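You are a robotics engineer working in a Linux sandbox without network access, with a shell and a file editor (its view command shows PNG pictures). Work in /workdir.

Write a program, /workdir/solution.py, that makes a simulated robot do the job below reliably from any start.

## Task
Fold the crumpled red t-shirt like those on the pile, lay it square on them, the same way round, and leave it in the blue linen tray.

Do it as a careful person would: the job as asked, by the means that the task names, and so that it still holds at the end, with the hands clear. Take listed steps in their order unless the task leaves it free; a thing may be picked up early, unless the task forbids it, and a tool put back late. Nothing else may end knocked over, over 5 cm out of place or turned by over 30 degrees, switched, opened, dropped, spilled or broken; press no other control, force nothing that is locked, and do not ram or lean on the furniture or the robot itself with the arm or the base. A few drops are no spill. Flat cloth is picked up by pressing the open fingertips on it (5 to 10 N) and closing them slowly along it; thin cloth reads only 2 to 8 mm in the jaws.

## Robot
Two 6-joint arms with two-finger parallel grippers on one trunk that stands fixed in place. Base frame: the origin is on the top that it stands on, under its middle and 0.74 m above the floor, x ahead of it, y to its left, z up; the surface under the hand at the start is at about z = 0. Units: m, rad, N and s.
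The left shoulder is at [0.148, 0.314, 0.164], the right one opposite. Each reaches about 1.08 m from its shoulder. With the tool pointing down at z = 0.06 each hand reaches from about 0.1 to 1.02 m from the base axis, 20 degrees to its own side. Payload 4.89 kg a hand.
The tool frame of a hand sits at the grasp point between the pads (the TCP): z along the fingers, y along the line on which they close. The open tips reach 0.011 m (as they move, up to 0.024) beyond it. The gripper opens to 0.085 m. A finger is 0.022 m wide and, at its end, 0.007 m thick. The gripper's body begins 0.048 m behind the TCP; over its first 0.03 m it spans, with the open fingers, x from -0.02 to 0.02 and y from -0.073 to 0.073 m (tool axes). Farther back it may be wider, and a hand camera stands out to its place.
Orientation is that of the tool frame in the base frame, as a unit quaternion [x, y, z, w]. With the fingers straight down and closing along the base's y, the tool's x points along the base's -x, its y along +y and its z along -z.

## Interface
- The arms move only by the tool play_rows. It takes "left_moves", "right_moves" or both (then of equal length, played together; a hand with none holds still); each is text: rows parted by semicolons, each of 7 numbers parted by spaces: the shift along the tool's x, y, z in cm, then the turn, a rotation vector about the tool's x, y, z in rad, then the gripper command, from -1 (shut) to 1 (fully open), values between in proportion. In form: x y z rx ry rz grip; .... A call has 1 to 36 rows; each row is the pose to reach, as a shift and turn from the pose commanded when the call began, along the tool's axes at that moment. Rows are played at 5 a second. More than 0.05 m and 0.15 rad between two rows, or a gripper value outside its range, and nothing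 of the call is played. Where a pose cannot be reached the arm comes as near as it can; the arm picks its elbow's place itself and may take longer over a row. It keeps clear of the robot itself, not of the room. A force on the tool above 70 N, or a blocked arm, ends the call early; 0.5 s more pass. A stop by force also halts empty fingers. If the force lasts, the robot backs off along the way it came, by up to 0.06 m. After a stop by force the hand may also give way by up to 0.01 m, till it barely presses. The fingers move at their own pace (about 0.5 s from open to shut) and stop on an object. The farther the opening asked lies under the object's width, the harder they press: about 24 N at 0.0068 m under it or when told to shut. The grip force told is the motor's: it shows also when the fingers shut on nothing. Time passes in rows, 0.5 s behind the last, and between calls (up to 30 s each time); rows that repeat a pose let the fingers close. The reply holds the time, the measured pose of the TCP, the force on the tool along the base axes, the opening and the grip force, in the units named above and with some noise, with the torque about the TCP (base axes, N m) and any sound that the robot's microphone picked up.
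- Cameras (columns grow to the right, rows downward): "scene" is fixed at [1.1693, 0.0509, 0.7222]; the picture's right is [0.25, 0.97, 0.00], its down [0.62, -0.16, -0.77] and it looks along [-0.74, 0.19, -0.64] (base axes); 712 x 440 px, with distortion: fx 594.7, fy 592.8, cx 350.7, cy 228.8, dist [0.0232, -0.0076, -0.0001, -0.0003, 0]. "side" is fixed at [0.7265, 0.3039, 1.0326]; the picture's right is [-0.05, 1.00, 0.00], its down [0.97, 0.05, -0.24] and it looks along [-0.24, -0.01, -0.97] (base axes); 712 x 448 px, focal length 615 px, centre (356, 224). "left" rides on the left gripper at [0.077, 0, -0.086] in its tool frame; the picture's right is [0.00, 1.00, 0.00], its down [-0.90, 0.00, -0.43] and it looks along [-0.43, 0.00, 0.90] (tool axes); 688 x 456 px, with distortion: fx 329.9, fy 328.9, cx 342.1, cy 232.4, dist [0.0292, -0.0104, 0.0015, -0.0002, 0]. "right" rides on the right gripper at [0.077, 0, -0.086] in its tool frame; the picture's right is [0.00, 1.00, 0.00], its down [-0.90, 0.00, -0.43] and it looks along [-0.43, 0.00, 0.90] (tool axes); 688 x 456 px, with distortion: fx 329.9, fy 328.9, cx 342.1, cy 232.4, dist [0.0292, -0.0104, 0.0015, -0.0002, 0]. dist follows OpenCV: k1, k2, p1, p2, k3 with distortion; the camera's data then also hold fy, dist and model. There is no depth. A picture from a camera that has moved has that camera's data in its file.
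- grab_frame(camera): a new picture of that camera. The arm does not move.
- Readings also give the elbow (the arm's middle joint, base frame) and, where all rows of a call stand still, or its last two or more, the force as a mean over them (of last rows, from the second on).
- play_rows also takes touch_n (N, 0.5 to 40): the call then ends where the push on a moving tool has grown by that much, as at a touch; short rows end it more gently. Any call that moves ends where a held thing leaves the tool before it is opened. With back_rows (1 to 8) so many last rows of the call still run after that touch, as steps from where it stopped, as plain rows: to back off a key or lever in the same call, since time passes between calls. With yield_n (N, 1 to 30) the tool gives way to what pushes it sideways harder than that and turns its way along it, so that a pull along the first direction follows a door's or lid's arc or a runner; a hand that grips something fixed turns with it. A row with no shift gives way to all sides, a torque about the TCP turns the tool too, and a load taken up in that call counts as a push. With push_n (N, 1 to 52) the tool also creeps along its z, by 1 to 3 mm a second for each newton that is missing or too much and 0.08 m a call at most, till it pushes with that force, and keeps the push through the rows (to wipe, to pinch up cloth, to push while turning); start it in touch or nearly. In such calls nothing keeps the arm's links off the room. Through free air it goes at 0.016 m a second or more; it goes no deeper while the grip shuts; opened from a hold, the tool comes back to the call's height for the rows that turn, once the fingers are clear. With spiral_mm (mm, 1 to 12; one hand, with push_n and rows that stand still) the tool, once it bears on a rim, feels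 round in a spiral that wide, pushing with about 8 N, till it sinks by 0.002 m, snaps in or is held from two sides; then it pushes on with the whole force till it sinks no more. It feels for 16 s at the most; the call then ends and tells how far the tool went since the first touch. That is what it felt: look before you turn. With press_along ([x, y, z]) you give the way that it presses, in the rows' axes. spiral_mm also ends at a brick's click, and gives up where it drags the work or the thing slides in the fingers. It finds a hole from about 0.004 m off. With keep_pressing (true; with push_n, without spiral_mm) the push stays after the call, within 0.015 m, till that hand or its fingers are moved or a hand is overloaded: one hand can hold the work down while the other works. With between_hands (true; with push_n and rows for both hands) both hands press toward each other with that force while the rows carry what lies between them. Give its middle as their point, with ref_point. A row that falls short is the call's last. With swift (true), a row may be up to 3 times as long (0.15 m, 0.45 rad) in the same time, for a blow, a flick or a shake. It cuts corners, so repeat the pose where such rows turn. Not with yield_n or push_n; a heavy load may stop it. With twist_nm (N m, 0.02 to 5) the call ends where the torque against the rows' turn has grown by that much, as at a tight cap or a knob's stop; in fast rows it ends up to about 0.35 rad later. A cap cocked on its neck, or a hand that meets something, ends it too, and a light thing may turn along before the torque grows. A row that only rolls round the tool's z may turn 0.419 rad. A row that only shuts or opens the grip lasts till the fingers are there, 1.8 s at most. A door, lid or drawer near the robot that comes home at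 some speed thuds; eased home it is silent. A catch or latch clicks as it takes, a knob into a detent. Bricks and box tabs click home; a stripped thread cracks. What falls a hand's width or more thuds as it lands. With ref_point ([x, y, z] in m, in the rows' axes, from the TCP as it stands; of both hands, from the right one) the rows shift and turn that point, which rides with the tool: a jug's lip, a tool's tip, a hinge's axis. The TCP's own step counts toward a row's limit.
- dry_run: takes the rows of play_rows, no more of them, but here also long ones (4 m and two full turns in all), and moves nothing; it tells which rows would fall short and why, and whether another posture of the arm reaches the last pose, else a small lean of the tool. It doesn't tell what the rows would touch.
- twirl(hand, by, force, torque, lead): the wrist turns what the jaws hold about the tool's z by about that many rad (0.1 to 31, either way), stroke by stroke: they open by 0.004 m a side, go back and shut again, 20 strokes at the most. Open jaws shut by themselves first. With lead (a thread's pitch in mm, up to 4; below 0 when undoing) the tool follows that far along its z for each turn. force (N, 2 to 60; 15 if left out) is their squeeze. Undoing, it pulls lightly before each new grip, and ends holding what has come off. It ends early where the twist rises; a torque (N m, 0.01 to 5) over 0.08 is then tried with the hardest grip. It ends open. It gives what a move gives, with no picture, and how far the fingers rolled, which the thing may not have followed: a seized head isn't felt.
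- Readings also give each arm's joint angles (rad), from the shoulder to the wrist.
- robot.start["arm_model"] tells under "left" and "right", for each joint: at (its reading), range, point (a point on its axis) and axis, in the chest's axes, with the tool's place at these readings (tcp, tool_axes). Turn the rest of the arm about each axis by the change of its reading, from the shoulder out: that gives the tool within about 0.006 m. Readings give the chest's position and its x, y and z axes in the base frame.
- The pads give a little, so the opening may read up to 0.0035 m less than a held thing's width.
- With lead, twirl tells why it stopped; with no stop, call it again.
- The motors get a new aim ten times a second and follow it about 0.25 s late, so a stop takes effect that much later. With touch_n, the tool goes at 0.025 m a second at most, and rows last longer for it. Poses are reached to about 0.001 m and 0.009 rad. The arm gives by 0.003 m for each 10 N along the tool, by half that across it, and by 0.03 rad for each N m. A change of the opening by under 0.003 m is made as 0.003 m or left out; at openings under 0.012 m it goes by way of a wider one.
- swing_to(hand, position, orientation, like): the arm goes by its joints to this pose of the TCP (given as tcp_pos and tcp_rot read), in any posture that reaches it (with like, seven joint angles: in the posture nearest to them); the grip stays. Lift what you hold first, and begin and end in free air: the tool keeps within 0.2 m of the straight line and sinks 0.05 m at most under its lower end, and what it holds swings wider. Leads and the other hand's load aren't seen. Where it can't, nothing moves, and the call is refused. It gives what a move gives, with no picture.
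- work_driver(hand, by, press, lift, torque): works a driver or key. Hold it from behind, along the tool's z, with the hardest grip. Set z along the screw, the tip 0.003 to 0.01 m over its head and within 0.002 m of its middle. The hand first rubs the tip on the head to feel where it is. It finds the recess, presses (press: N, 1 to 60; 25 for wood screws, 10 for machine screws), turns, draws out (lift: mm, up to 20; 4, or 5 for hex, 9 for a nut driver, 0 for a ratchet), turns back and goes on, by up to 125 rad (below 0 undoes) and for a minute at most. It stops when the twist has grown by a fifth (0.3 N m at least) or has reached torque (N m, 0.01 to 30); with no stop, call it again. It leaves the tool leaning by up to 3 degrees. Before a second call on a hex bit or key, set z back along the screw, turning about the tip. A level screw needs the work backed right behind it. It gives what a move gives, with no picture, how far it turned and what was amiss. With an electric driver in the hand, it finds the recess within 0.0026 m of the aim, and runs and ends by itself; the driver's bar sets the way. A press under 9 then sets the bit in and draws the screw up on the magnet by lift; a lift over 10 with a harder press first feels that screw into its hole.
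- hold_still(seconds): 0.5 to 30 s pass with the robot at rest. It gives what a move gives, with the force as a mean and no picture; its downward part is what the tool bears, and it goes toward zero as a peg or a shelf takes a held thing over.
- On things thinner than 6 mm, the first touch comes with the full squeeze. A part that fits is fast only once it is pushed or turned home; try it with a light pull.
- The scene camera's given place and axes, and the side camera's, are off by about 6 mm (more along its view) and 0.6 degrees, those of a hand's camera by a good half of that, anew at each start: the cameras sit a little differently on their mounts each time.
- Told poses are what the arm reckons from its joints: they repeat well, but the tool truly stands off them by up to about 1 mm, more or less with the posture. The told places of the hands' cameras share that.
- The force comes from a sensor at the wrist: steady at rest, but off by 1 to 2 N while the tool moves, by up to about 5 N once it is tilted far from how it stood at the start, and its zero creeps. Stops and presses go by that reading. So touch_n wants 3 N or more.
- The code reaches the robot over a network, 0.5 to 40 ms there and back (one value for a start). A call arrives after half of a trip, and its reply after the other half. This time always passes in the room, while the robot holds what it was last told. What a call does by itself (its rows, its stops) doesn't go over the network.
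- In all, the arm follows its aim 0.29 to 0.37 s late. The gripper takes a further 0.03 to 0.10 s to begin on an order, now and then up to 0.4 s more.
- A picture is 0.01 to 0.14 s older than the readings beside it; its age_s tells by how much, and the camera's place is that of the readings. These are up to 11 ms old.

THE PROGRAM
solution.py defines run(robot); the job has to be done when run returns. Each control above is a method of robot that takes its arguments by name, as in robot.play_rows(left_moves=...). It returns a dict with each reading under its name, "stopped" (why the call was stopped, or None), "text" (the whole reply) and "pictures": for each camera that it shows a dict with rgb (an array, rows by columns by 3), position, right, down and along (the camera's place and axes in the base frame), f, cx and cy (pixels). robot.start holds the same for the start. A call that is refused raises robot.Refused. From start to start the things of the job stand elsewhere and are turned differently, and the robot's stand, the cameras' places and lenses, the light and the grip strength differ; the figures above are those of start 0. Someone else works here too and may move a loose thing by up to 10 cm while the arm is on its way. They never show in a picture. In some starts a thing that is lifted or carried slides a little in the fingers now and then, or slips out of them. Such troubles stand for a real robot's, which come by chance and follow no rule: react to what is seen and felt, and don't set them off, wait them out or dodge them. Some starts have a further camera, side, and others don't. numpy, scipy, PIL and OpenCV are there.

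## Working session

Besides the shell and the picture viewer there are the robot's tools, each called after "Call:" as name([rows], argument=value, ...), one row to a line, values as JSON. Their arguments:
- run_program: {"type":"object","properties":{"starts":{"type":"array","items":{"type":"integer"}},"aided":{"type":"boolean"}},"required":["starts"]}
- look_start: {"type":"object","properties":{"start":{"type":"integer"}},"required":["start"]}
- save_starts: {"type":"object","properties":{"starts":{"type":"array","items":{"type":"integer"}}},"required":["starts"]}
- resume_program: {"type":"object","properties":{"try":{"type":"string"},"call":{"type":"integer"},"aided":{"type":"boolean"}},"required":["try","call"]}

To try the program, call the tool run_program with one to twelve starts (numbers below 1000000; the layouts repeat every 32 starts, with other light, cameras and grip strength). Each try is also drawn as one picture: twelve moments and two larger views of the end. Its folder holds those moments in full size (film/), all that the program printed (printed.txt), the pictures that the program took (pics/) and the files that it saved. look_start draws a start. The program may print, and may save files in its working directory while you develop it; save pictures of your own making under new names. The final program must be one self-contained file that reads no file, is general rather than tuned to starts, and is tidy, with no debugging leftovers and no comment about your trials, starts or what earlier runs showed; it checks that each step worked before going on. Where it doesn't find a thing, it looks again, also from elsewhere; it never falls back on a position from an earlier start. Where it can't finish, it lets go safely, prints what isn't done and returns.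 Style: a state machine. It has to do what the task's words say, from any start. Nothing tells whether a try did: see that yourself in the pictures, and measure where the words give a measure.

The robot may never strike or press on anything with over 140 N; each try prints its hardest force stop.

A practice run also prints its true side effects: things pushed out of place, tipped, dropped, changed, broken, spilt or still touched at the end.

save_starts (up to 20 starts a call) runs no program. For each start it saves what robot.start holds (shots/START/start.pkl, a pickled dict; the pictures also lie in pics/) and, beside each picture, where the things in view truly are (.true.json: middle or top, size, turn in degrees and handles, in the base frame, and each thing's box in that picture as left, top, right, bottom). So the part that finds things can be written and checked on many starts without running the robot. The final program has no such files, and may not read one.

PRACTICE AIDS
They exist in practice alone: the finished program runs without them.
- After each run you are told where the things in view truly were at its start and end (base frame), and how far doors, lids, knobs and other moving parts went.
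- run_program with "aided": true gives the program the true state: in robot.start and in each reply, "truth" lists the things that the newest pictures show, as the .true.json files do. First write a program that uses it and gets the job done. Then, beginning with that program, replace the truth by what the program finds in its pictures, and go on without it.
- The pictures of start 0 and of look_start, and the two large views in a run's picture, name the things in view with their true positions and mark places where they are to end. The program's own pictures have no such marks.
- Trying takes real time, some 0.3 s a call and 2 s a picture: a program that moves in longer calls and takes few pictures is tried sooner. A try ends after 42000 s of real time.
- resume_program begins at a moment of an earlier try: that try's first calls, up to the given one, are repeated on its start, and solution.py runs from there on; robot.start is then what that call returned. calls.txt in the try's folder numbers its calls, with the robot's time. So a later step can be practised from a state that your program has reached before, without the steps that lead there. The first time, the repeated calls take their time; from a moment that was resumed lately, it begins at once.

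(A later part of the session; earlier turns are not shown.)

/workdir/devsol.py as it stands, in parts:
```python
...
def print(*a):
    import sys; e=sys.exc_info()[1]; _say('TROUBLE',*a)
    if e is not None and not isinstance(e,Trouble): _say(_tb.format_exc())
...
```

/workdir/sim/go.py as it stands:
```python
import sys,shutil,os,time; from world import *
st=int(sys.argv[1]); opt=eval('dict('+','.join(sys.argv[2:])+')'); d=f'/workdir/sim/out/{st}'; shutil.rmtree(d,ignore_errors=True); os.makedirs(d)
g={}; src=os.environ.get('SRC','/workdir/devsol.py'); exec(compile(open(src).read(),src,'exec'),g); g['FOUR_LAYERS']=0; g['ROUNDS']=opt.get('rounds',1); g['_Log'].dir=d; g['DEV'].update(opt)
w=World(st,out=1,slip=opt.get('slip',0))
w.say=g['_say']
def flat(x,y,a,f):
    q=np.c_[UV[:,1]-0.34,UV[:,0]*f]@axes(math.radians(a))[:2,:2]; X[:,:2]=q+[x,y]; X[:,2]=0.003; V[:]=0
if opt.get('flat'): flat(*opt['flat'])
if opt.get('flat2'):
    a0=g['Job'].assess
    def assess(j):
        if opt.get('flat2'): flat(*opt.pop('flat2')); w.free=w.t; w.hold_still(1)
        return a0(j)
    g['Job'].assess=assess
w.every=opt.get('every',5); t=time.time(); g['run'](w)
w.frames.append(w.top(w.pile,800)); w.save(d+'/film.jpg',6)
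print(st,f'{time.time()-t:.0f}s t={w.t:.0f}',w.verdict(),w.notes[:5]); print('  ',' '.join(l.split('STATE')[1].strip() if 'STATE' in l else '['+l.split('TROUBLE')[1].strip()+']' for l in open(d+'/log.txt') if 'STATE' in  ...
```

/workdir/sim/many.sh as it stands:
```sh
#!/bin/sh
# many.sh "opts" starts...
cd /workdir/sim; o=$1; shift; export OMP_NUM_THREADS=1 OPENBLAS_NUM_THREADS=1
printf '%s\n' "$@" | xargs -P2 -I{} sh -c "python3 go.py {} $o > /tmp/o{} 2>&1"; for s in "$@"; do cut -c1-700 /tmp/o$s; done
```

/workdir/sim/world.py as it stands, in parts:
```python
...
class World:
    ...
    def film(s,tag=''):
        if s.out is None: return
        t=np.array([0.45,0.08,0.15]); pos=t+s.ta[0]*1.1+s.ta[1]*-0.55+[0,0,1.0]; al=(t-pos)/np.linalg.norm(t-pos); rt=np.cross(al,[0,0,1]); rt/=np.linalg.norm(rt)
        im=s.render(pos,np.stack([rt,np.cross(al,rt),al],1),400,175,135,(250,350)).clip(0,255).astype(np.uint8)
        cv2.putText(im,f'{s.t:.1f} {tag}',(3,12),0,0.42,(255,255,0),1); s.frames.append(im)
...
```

View /workdir/view/o.jpg

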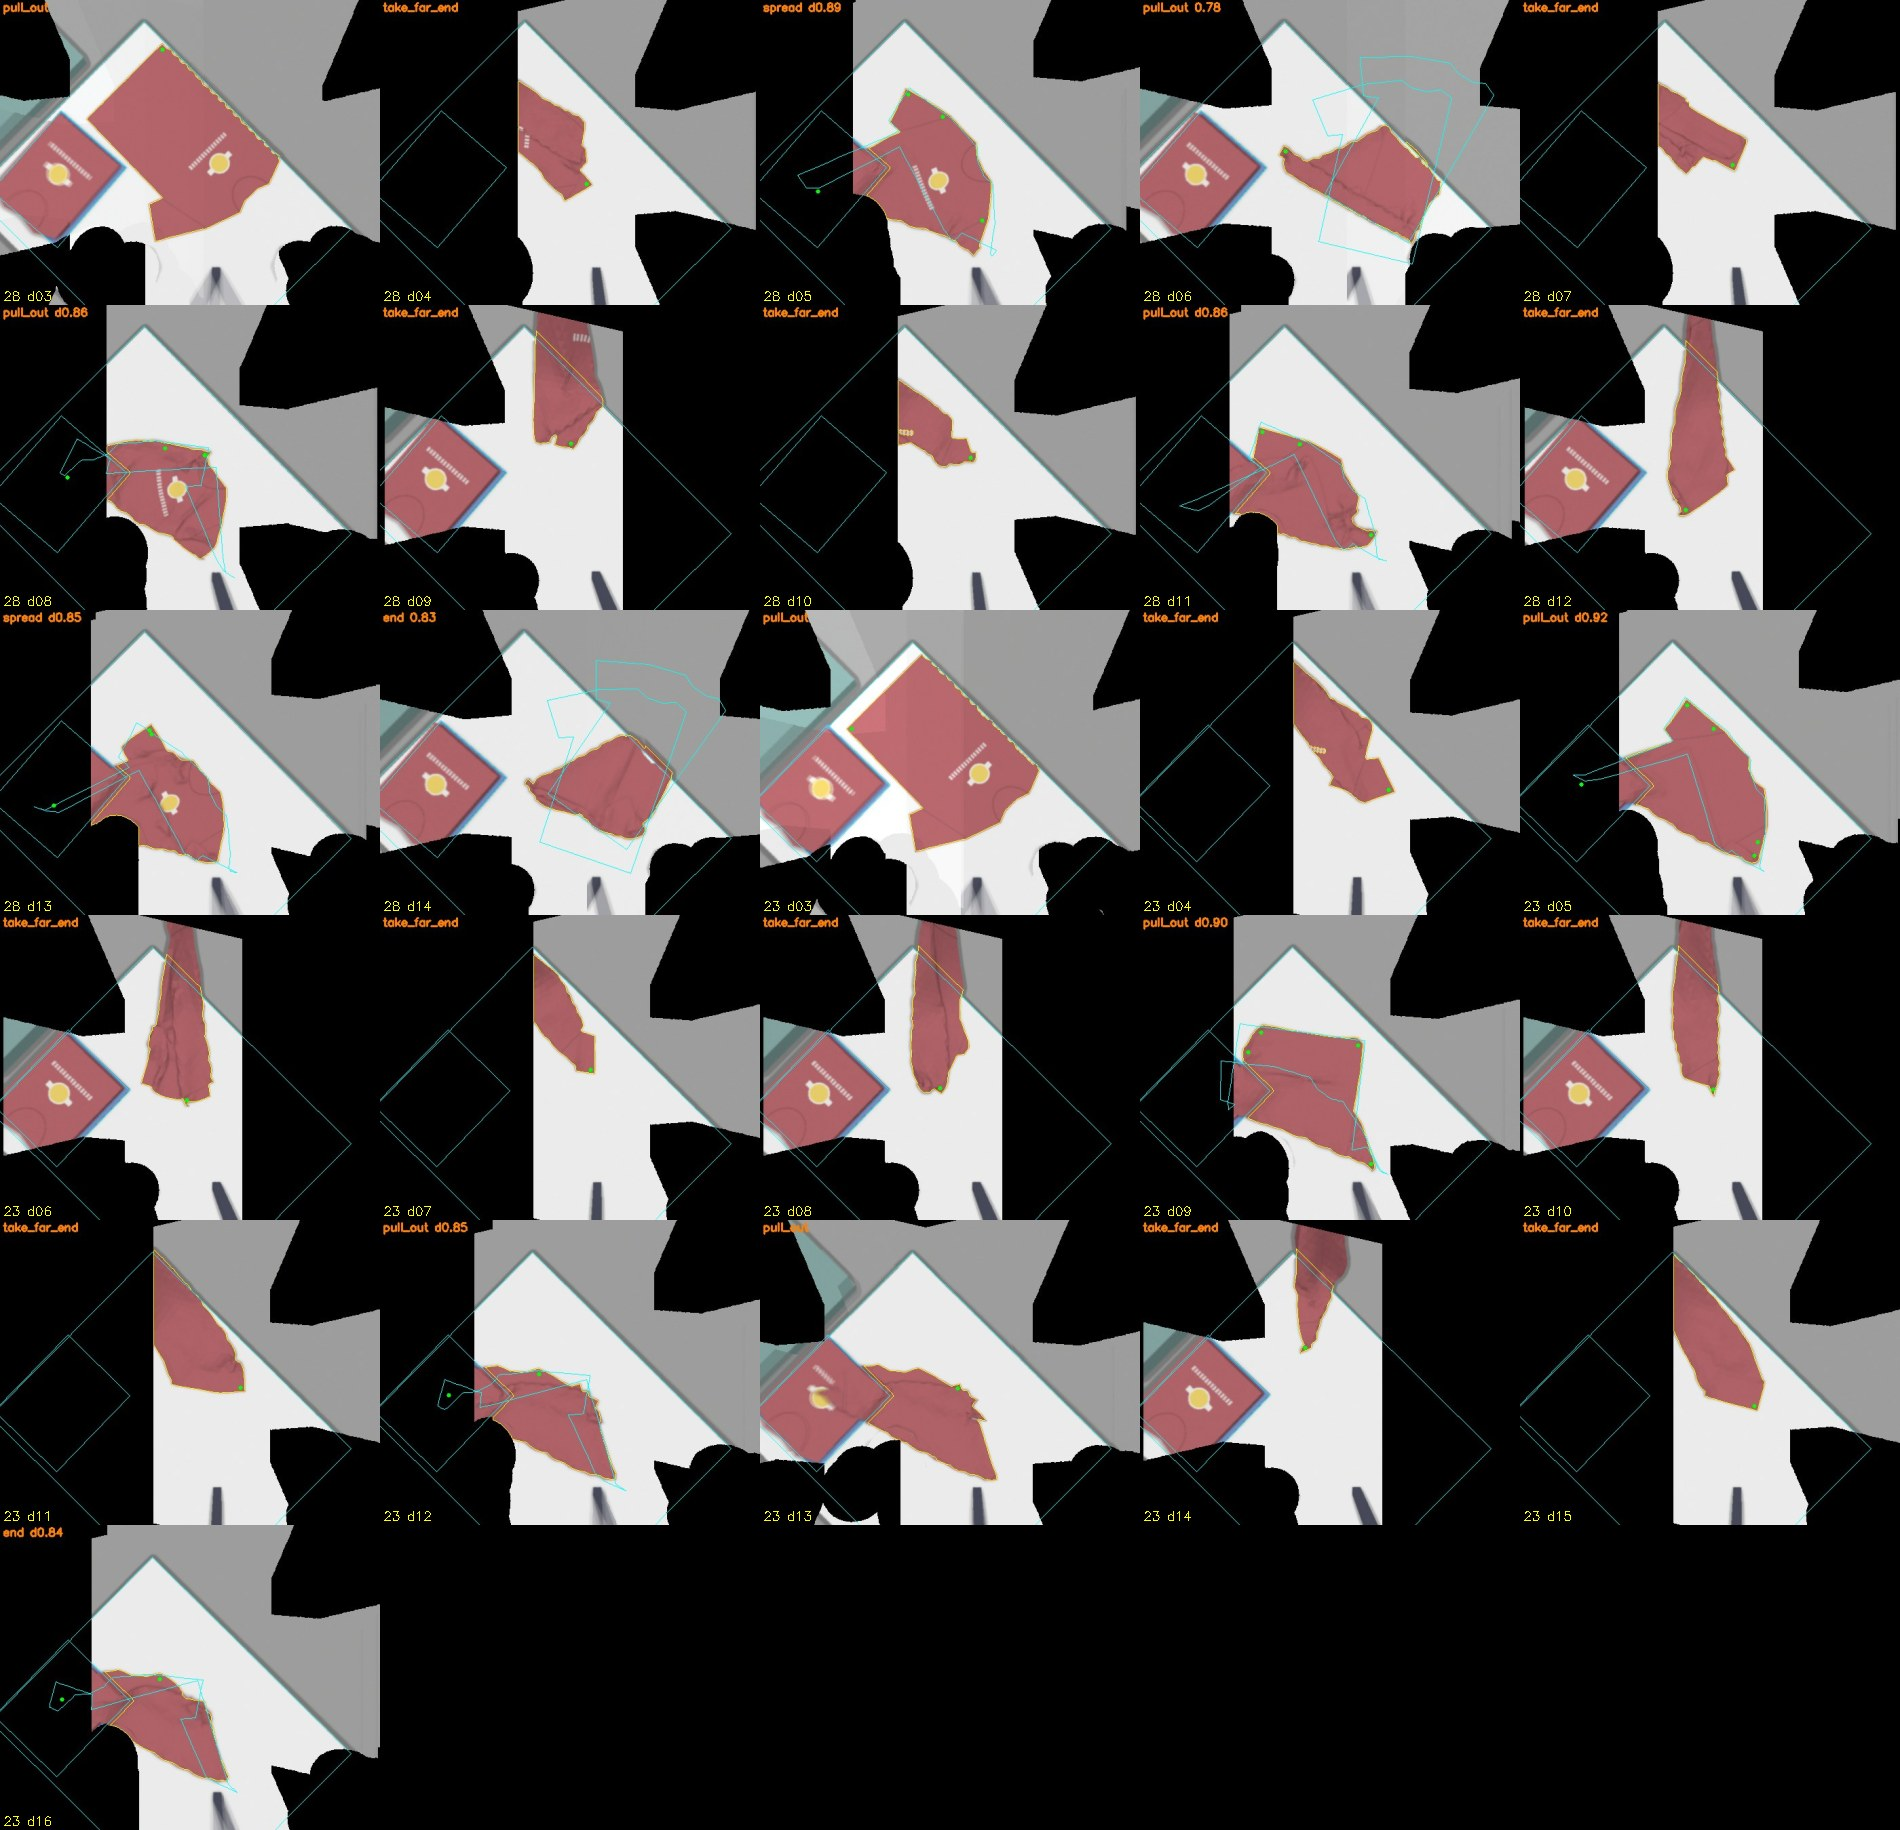

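```bash
cd /workdir; awk '/STATE lay_open/{n++} n==1' sim/out/28/log.txt | head -32 | cut -c1-250; python3 -c "
import cv2; im=cv2.imread('sim/out/28/film.jpg'); print(im.shape); w=im.shape[1]//6"; sed -n '/def snap\|def save\|def shot/,+7p' sim/world.py | cut -c1-200
```

```text
   25s t= 50.8 #36 STATE lay_open
   26s t= 53.1 #37   play  | [0.761, 0.446, 0.53] F[-1.1, -3.5, -0.7] g0.003 | [0.574, -0.278, 0.532] F[1.3, 3.6, -1.2] g0.003
   27s t= 56.2 #38   play  | [0.268, 0.592, 0.076] F[0.1, -4.2, -0.5] g0.003 | [0.073, -0.136, 0.033] F[1.4, 3.8, -0.6] g0.003
   28s t= 57.5 #39   play  | [0.268, 0.592, 0.076] F[0.2, -0.5, -0.5] g0.003 | [0.073, -0.137, 0.143] F[0.6, 0.3, -0.2] g0.0425
   28s t= 57.5 #39 STATE assess
   28s t= 60.2 #40   play  | [0.268, 0.592, 0.076] F[0.6, -1.5, 0.1] g0.003 | [0.36, 0.114, 0.579] F[0.0, 0.0, -0.1] g0.085
   29s t= 60.2 #41   cloth area 0.170 hidden 0.0013 up True pale 595 at [0.329, 0.161]
   29s t= 60.9 #42   play  | [0.268, 0.592, 0.076] F[0.2, -1.6, -1.0] g0.003 | [0.339, 0.124, 0.579] F[-0.2, -0.3, 0.1] g0.085
   29s t= 60.9 #43   cloth area 0.170 hidden 0.0013 up True pale 646 at [0.329, 0.161]
   30s t= 61.8 #44   play  | [0.268, 0.592, 0.076] F[0.7, -1.4, 0.2] g0.003 | [0.464, -0.051, 0.579] F[0.2, 0.2, 0.0] g0.085
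   30s t= 61.8 #45   cloth area 0.169 hidden 0.0013 up True pale 709 at [0.329, 0.161]
   31s t= 61.8 #45   doubled iou 0.889 pleats 0.026
   31s t= 61.8 #45   as_laid {('hem', 1): [0.267, 0.585], ('sleeve', 1): [0.626, 0.253], ('shoulder', 1): [0.542, 0.125], ('sleeve', -1): False, ('shoulder', -1): [0.16, -0.021]}
   31s t= 61.8 #45 STATE spread
   33s t= 65.7 #46   play  | [0.268, 0.592, 0.076] F[0.7, -0.6, -0.0] g0.003 | [0.542, 0.125, 0.025] F[-0.4, -0.3, 0.7] g0.0425
   33s t= 65.7 #46     PIN right [[590, -229], [558, -216], [576, -210]]
   33s t= 67.8 #47   play  | [0.268, 0.592, 0.076] F[0.4, -1.1, -0.0] g0.003 | [0.542, 0.125, 0.039] F[-0.2, 0.2, 1.0] g0.003
   34s t= 71.9 #48   play  | [0.67, 0.09, 0.667] F[-0.7, -1.3, -1.1] g0.003 | [0.414, -0.351, 0.671] F[0.1, 0.5, 0.1] g0.003
   34s t= 71.9 #48 STATE draw_flat
   35s t= 74.0 #49   play touch_n | [0.691, 0.124, 0.667] F[-1.3, -2.1, -0.7] g0.003 | [0.394, -0.385, 0.671] F[0.9, 2.5, -1.3] g0.003
   36s t= 78.3 #50   play  | [0.428, 0.263, 0.034] F[0.1, 0.4, -0.2] g0.003 | [0.145, -0.21, 0.03] F[-0.1, -0.3, -0.6] g0.003
   37s t= 80.0 #51   play  | [0.454, 0.248, 0.144] F[0.0, 0.4, 0.1] g0.0425 | [0.171, -0.225, 0.14] F[-0.2, 0.1, -0.2] g0.0425
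   37s t= 80.0 #51 STATE fold_hem
   37s t= 82.5 #52   play  | [0.36, 0.156, 0.579] F[0.7, 1.0, -0.5] g0.085 | [0.36, -0.296, 0.579] F[0.5, 0.4, -0.2] g0.085
   38s t= 82.5 #54   cloth area 0.130 hidden 0.0000 up False pale 0 at [0.308, -0.058]
   38s t= 82.5 #54   match (0.140,-0.084,-30.1) iou 0.776
   38s t= 82.5 #54   edge from [0.06, 0.0] way (0, -1): 0.134
   38s t= 82.5 #54   edge from [0.18, 0.0] way (0, -1): 0.124
   38s t= 82.5 #54   edge from [0.3, 0.0] way (0, -1): 0.009
   38s t= 82.5 #54   edge from [0.42, 0.0] way (0, -1): 0.000
   38s t= 82.5 #54   edge from [0.54, 0.0] way (0, -1): 0.000
   38s t= 82.5 #54   edge from [0.55, 0.08] way (1, 0): 0.000
(2000, 2100, 3)
    def save(s,name,cols=5):
        f=s.frames+[np.zeros_like(s.frames[0])]*(-len(s.frames)%cols)
        cv2.imwrite(name,np.vstack([np.hstack(f[i:i+cols]) for i in range(0,len(f),cols)])[:,:,::-1],[1,85])
```

```bash
cd /workdir; sim/many.sh "states=14 max_miss=3 every=2 'stop=\"fold_hem\"' 'flat2=(0.46,0.078,-135,-1)'" 28 9 | cut -c1-300; python3 -c "
import cv2; im=cv2.imread('sim/out/28/film.jpg'); print(im.shape); h=im.shape[0]; cv2.imwrite('view/o.jpg',cv2.resize(im[h-250*7:h-250],None,fx=0.85,fy=0.85))"
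```

```text
28 37s t=80 (np.False_, 'tray 0.351 edges(near far right left) [-41.8  42.2  60.5 -29.6] fill 0.25 neck [ 0.474 -0.708  0.003] up False top 0.034') []
   calibrate survey make_room assess spread pull_out trail take_far_end lay_open assess spread draw_flat fold_hem
9 46s t=90 (np.False_, 'tray 0.353 edges(near far right left) [-17.5  25.1  44.4 -23. ] fill 0.34 neck [ 0.334 -0.525  0.002] up True top 0.318') []
   calibrate survey make_room assess spread pull_out trail take_far_end trail take_far_end lay_open assess spread pull_out
(1750, 2100, 3)
```

View /workdir/view/o.jpg

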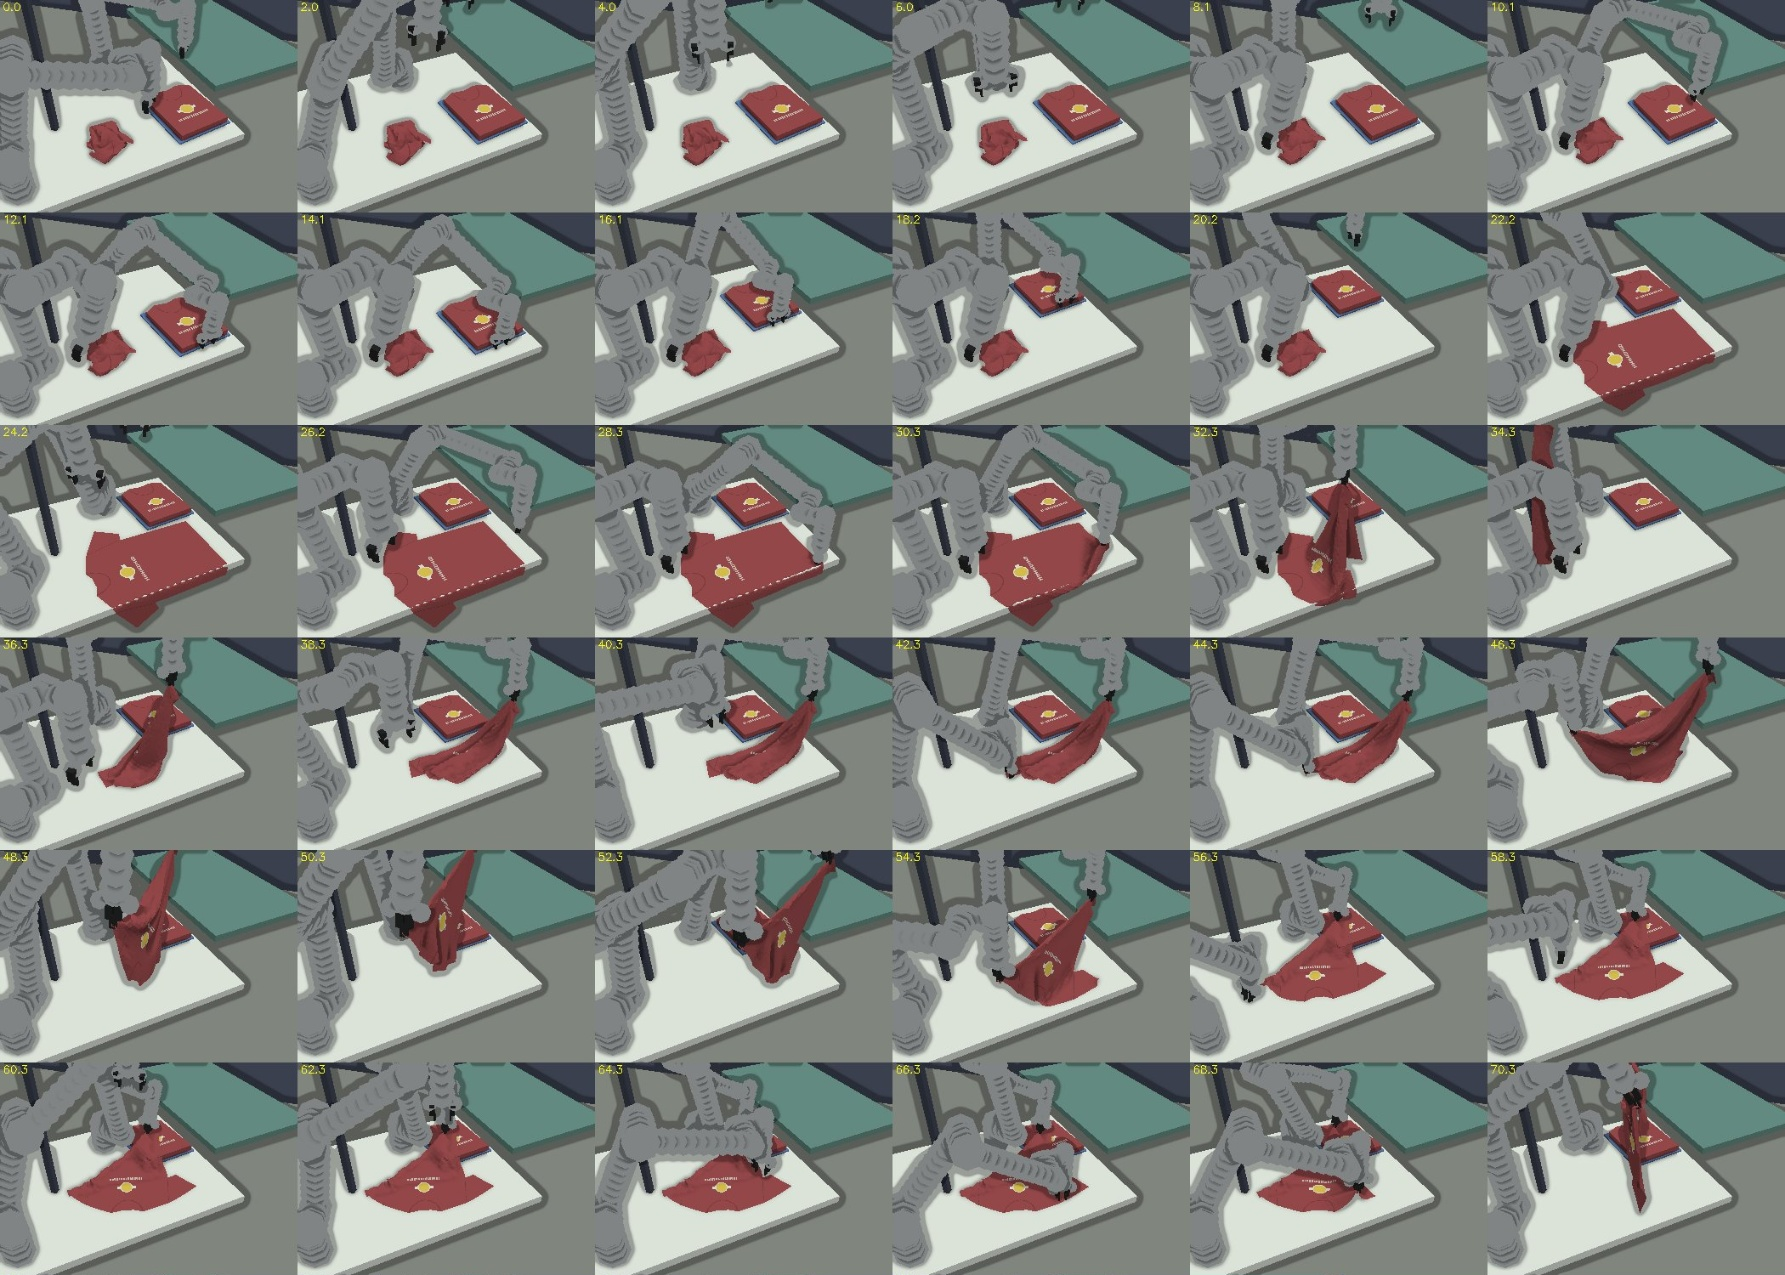

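```bash
cd /workdir; grep PIN sim/out/28/log.txt | cut -c1-150; python3 -c "
import cv2; im=cv2.imread('sim/out/28/film.jpg'); h=im.shape[0]; cv2.imwrite('view/o.jpg',cv2.resize(im[h-250:],None,fx=0.9,fy=0.9))"
```

```text
   18s t= 27.5 #27     PIN left [[0, -140], [21, -162], [21, -136], [39, -149]]
   23s t= 42.2 #33     PIN right [[484, 361], [516, 354], [497, 345]]
   33s t= 65.7 #46     PIN right [[590, -229], [558, -216], [576, -210]]
```

View /workdir/view/o.jpg

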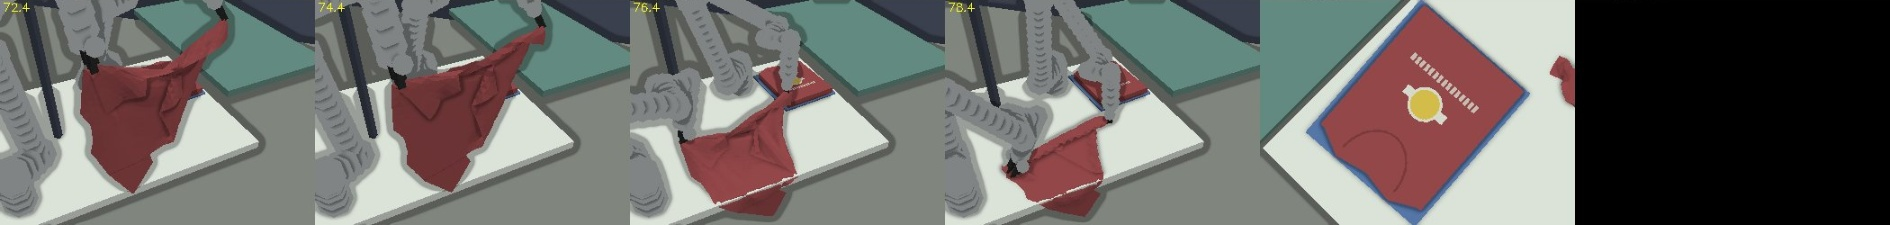

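```bash
cd /workdir; ls; wc -l src/*.py final.py solution.py; cat build.sh real.sh
```

```text
build.sh
devsol.py
exp
final.py
pics
real.sh
runs
shots
sim
solution.py
src
src_F
src_v1
src_v10
src_v2
src_v3
src_v4
src_v5
src_v6
src_v7
src_v8
src_v9
start0
tools
view
   487 src/a_arms.py
   454 src/b_eyes.py
  1020 src/c_job.py
   126 src/dev.py
  1961 final.py
  2081 solution.py
  6129 total
#!/bin/sh
cd /workdir/src; cat a_arms.py b_eyes.py c_job.py > /workdir/final.py; cat /workdir/final.py dev.py "$@" > /workdir/devsol.py
#!/bin/sh
# real.sh "DEV options" [extra src]
cd /workdir; o=$1; shift; ./build.sh "$@"; cp devsol.py solution.py; echo "DEV.update($o)" >> solution.py
```

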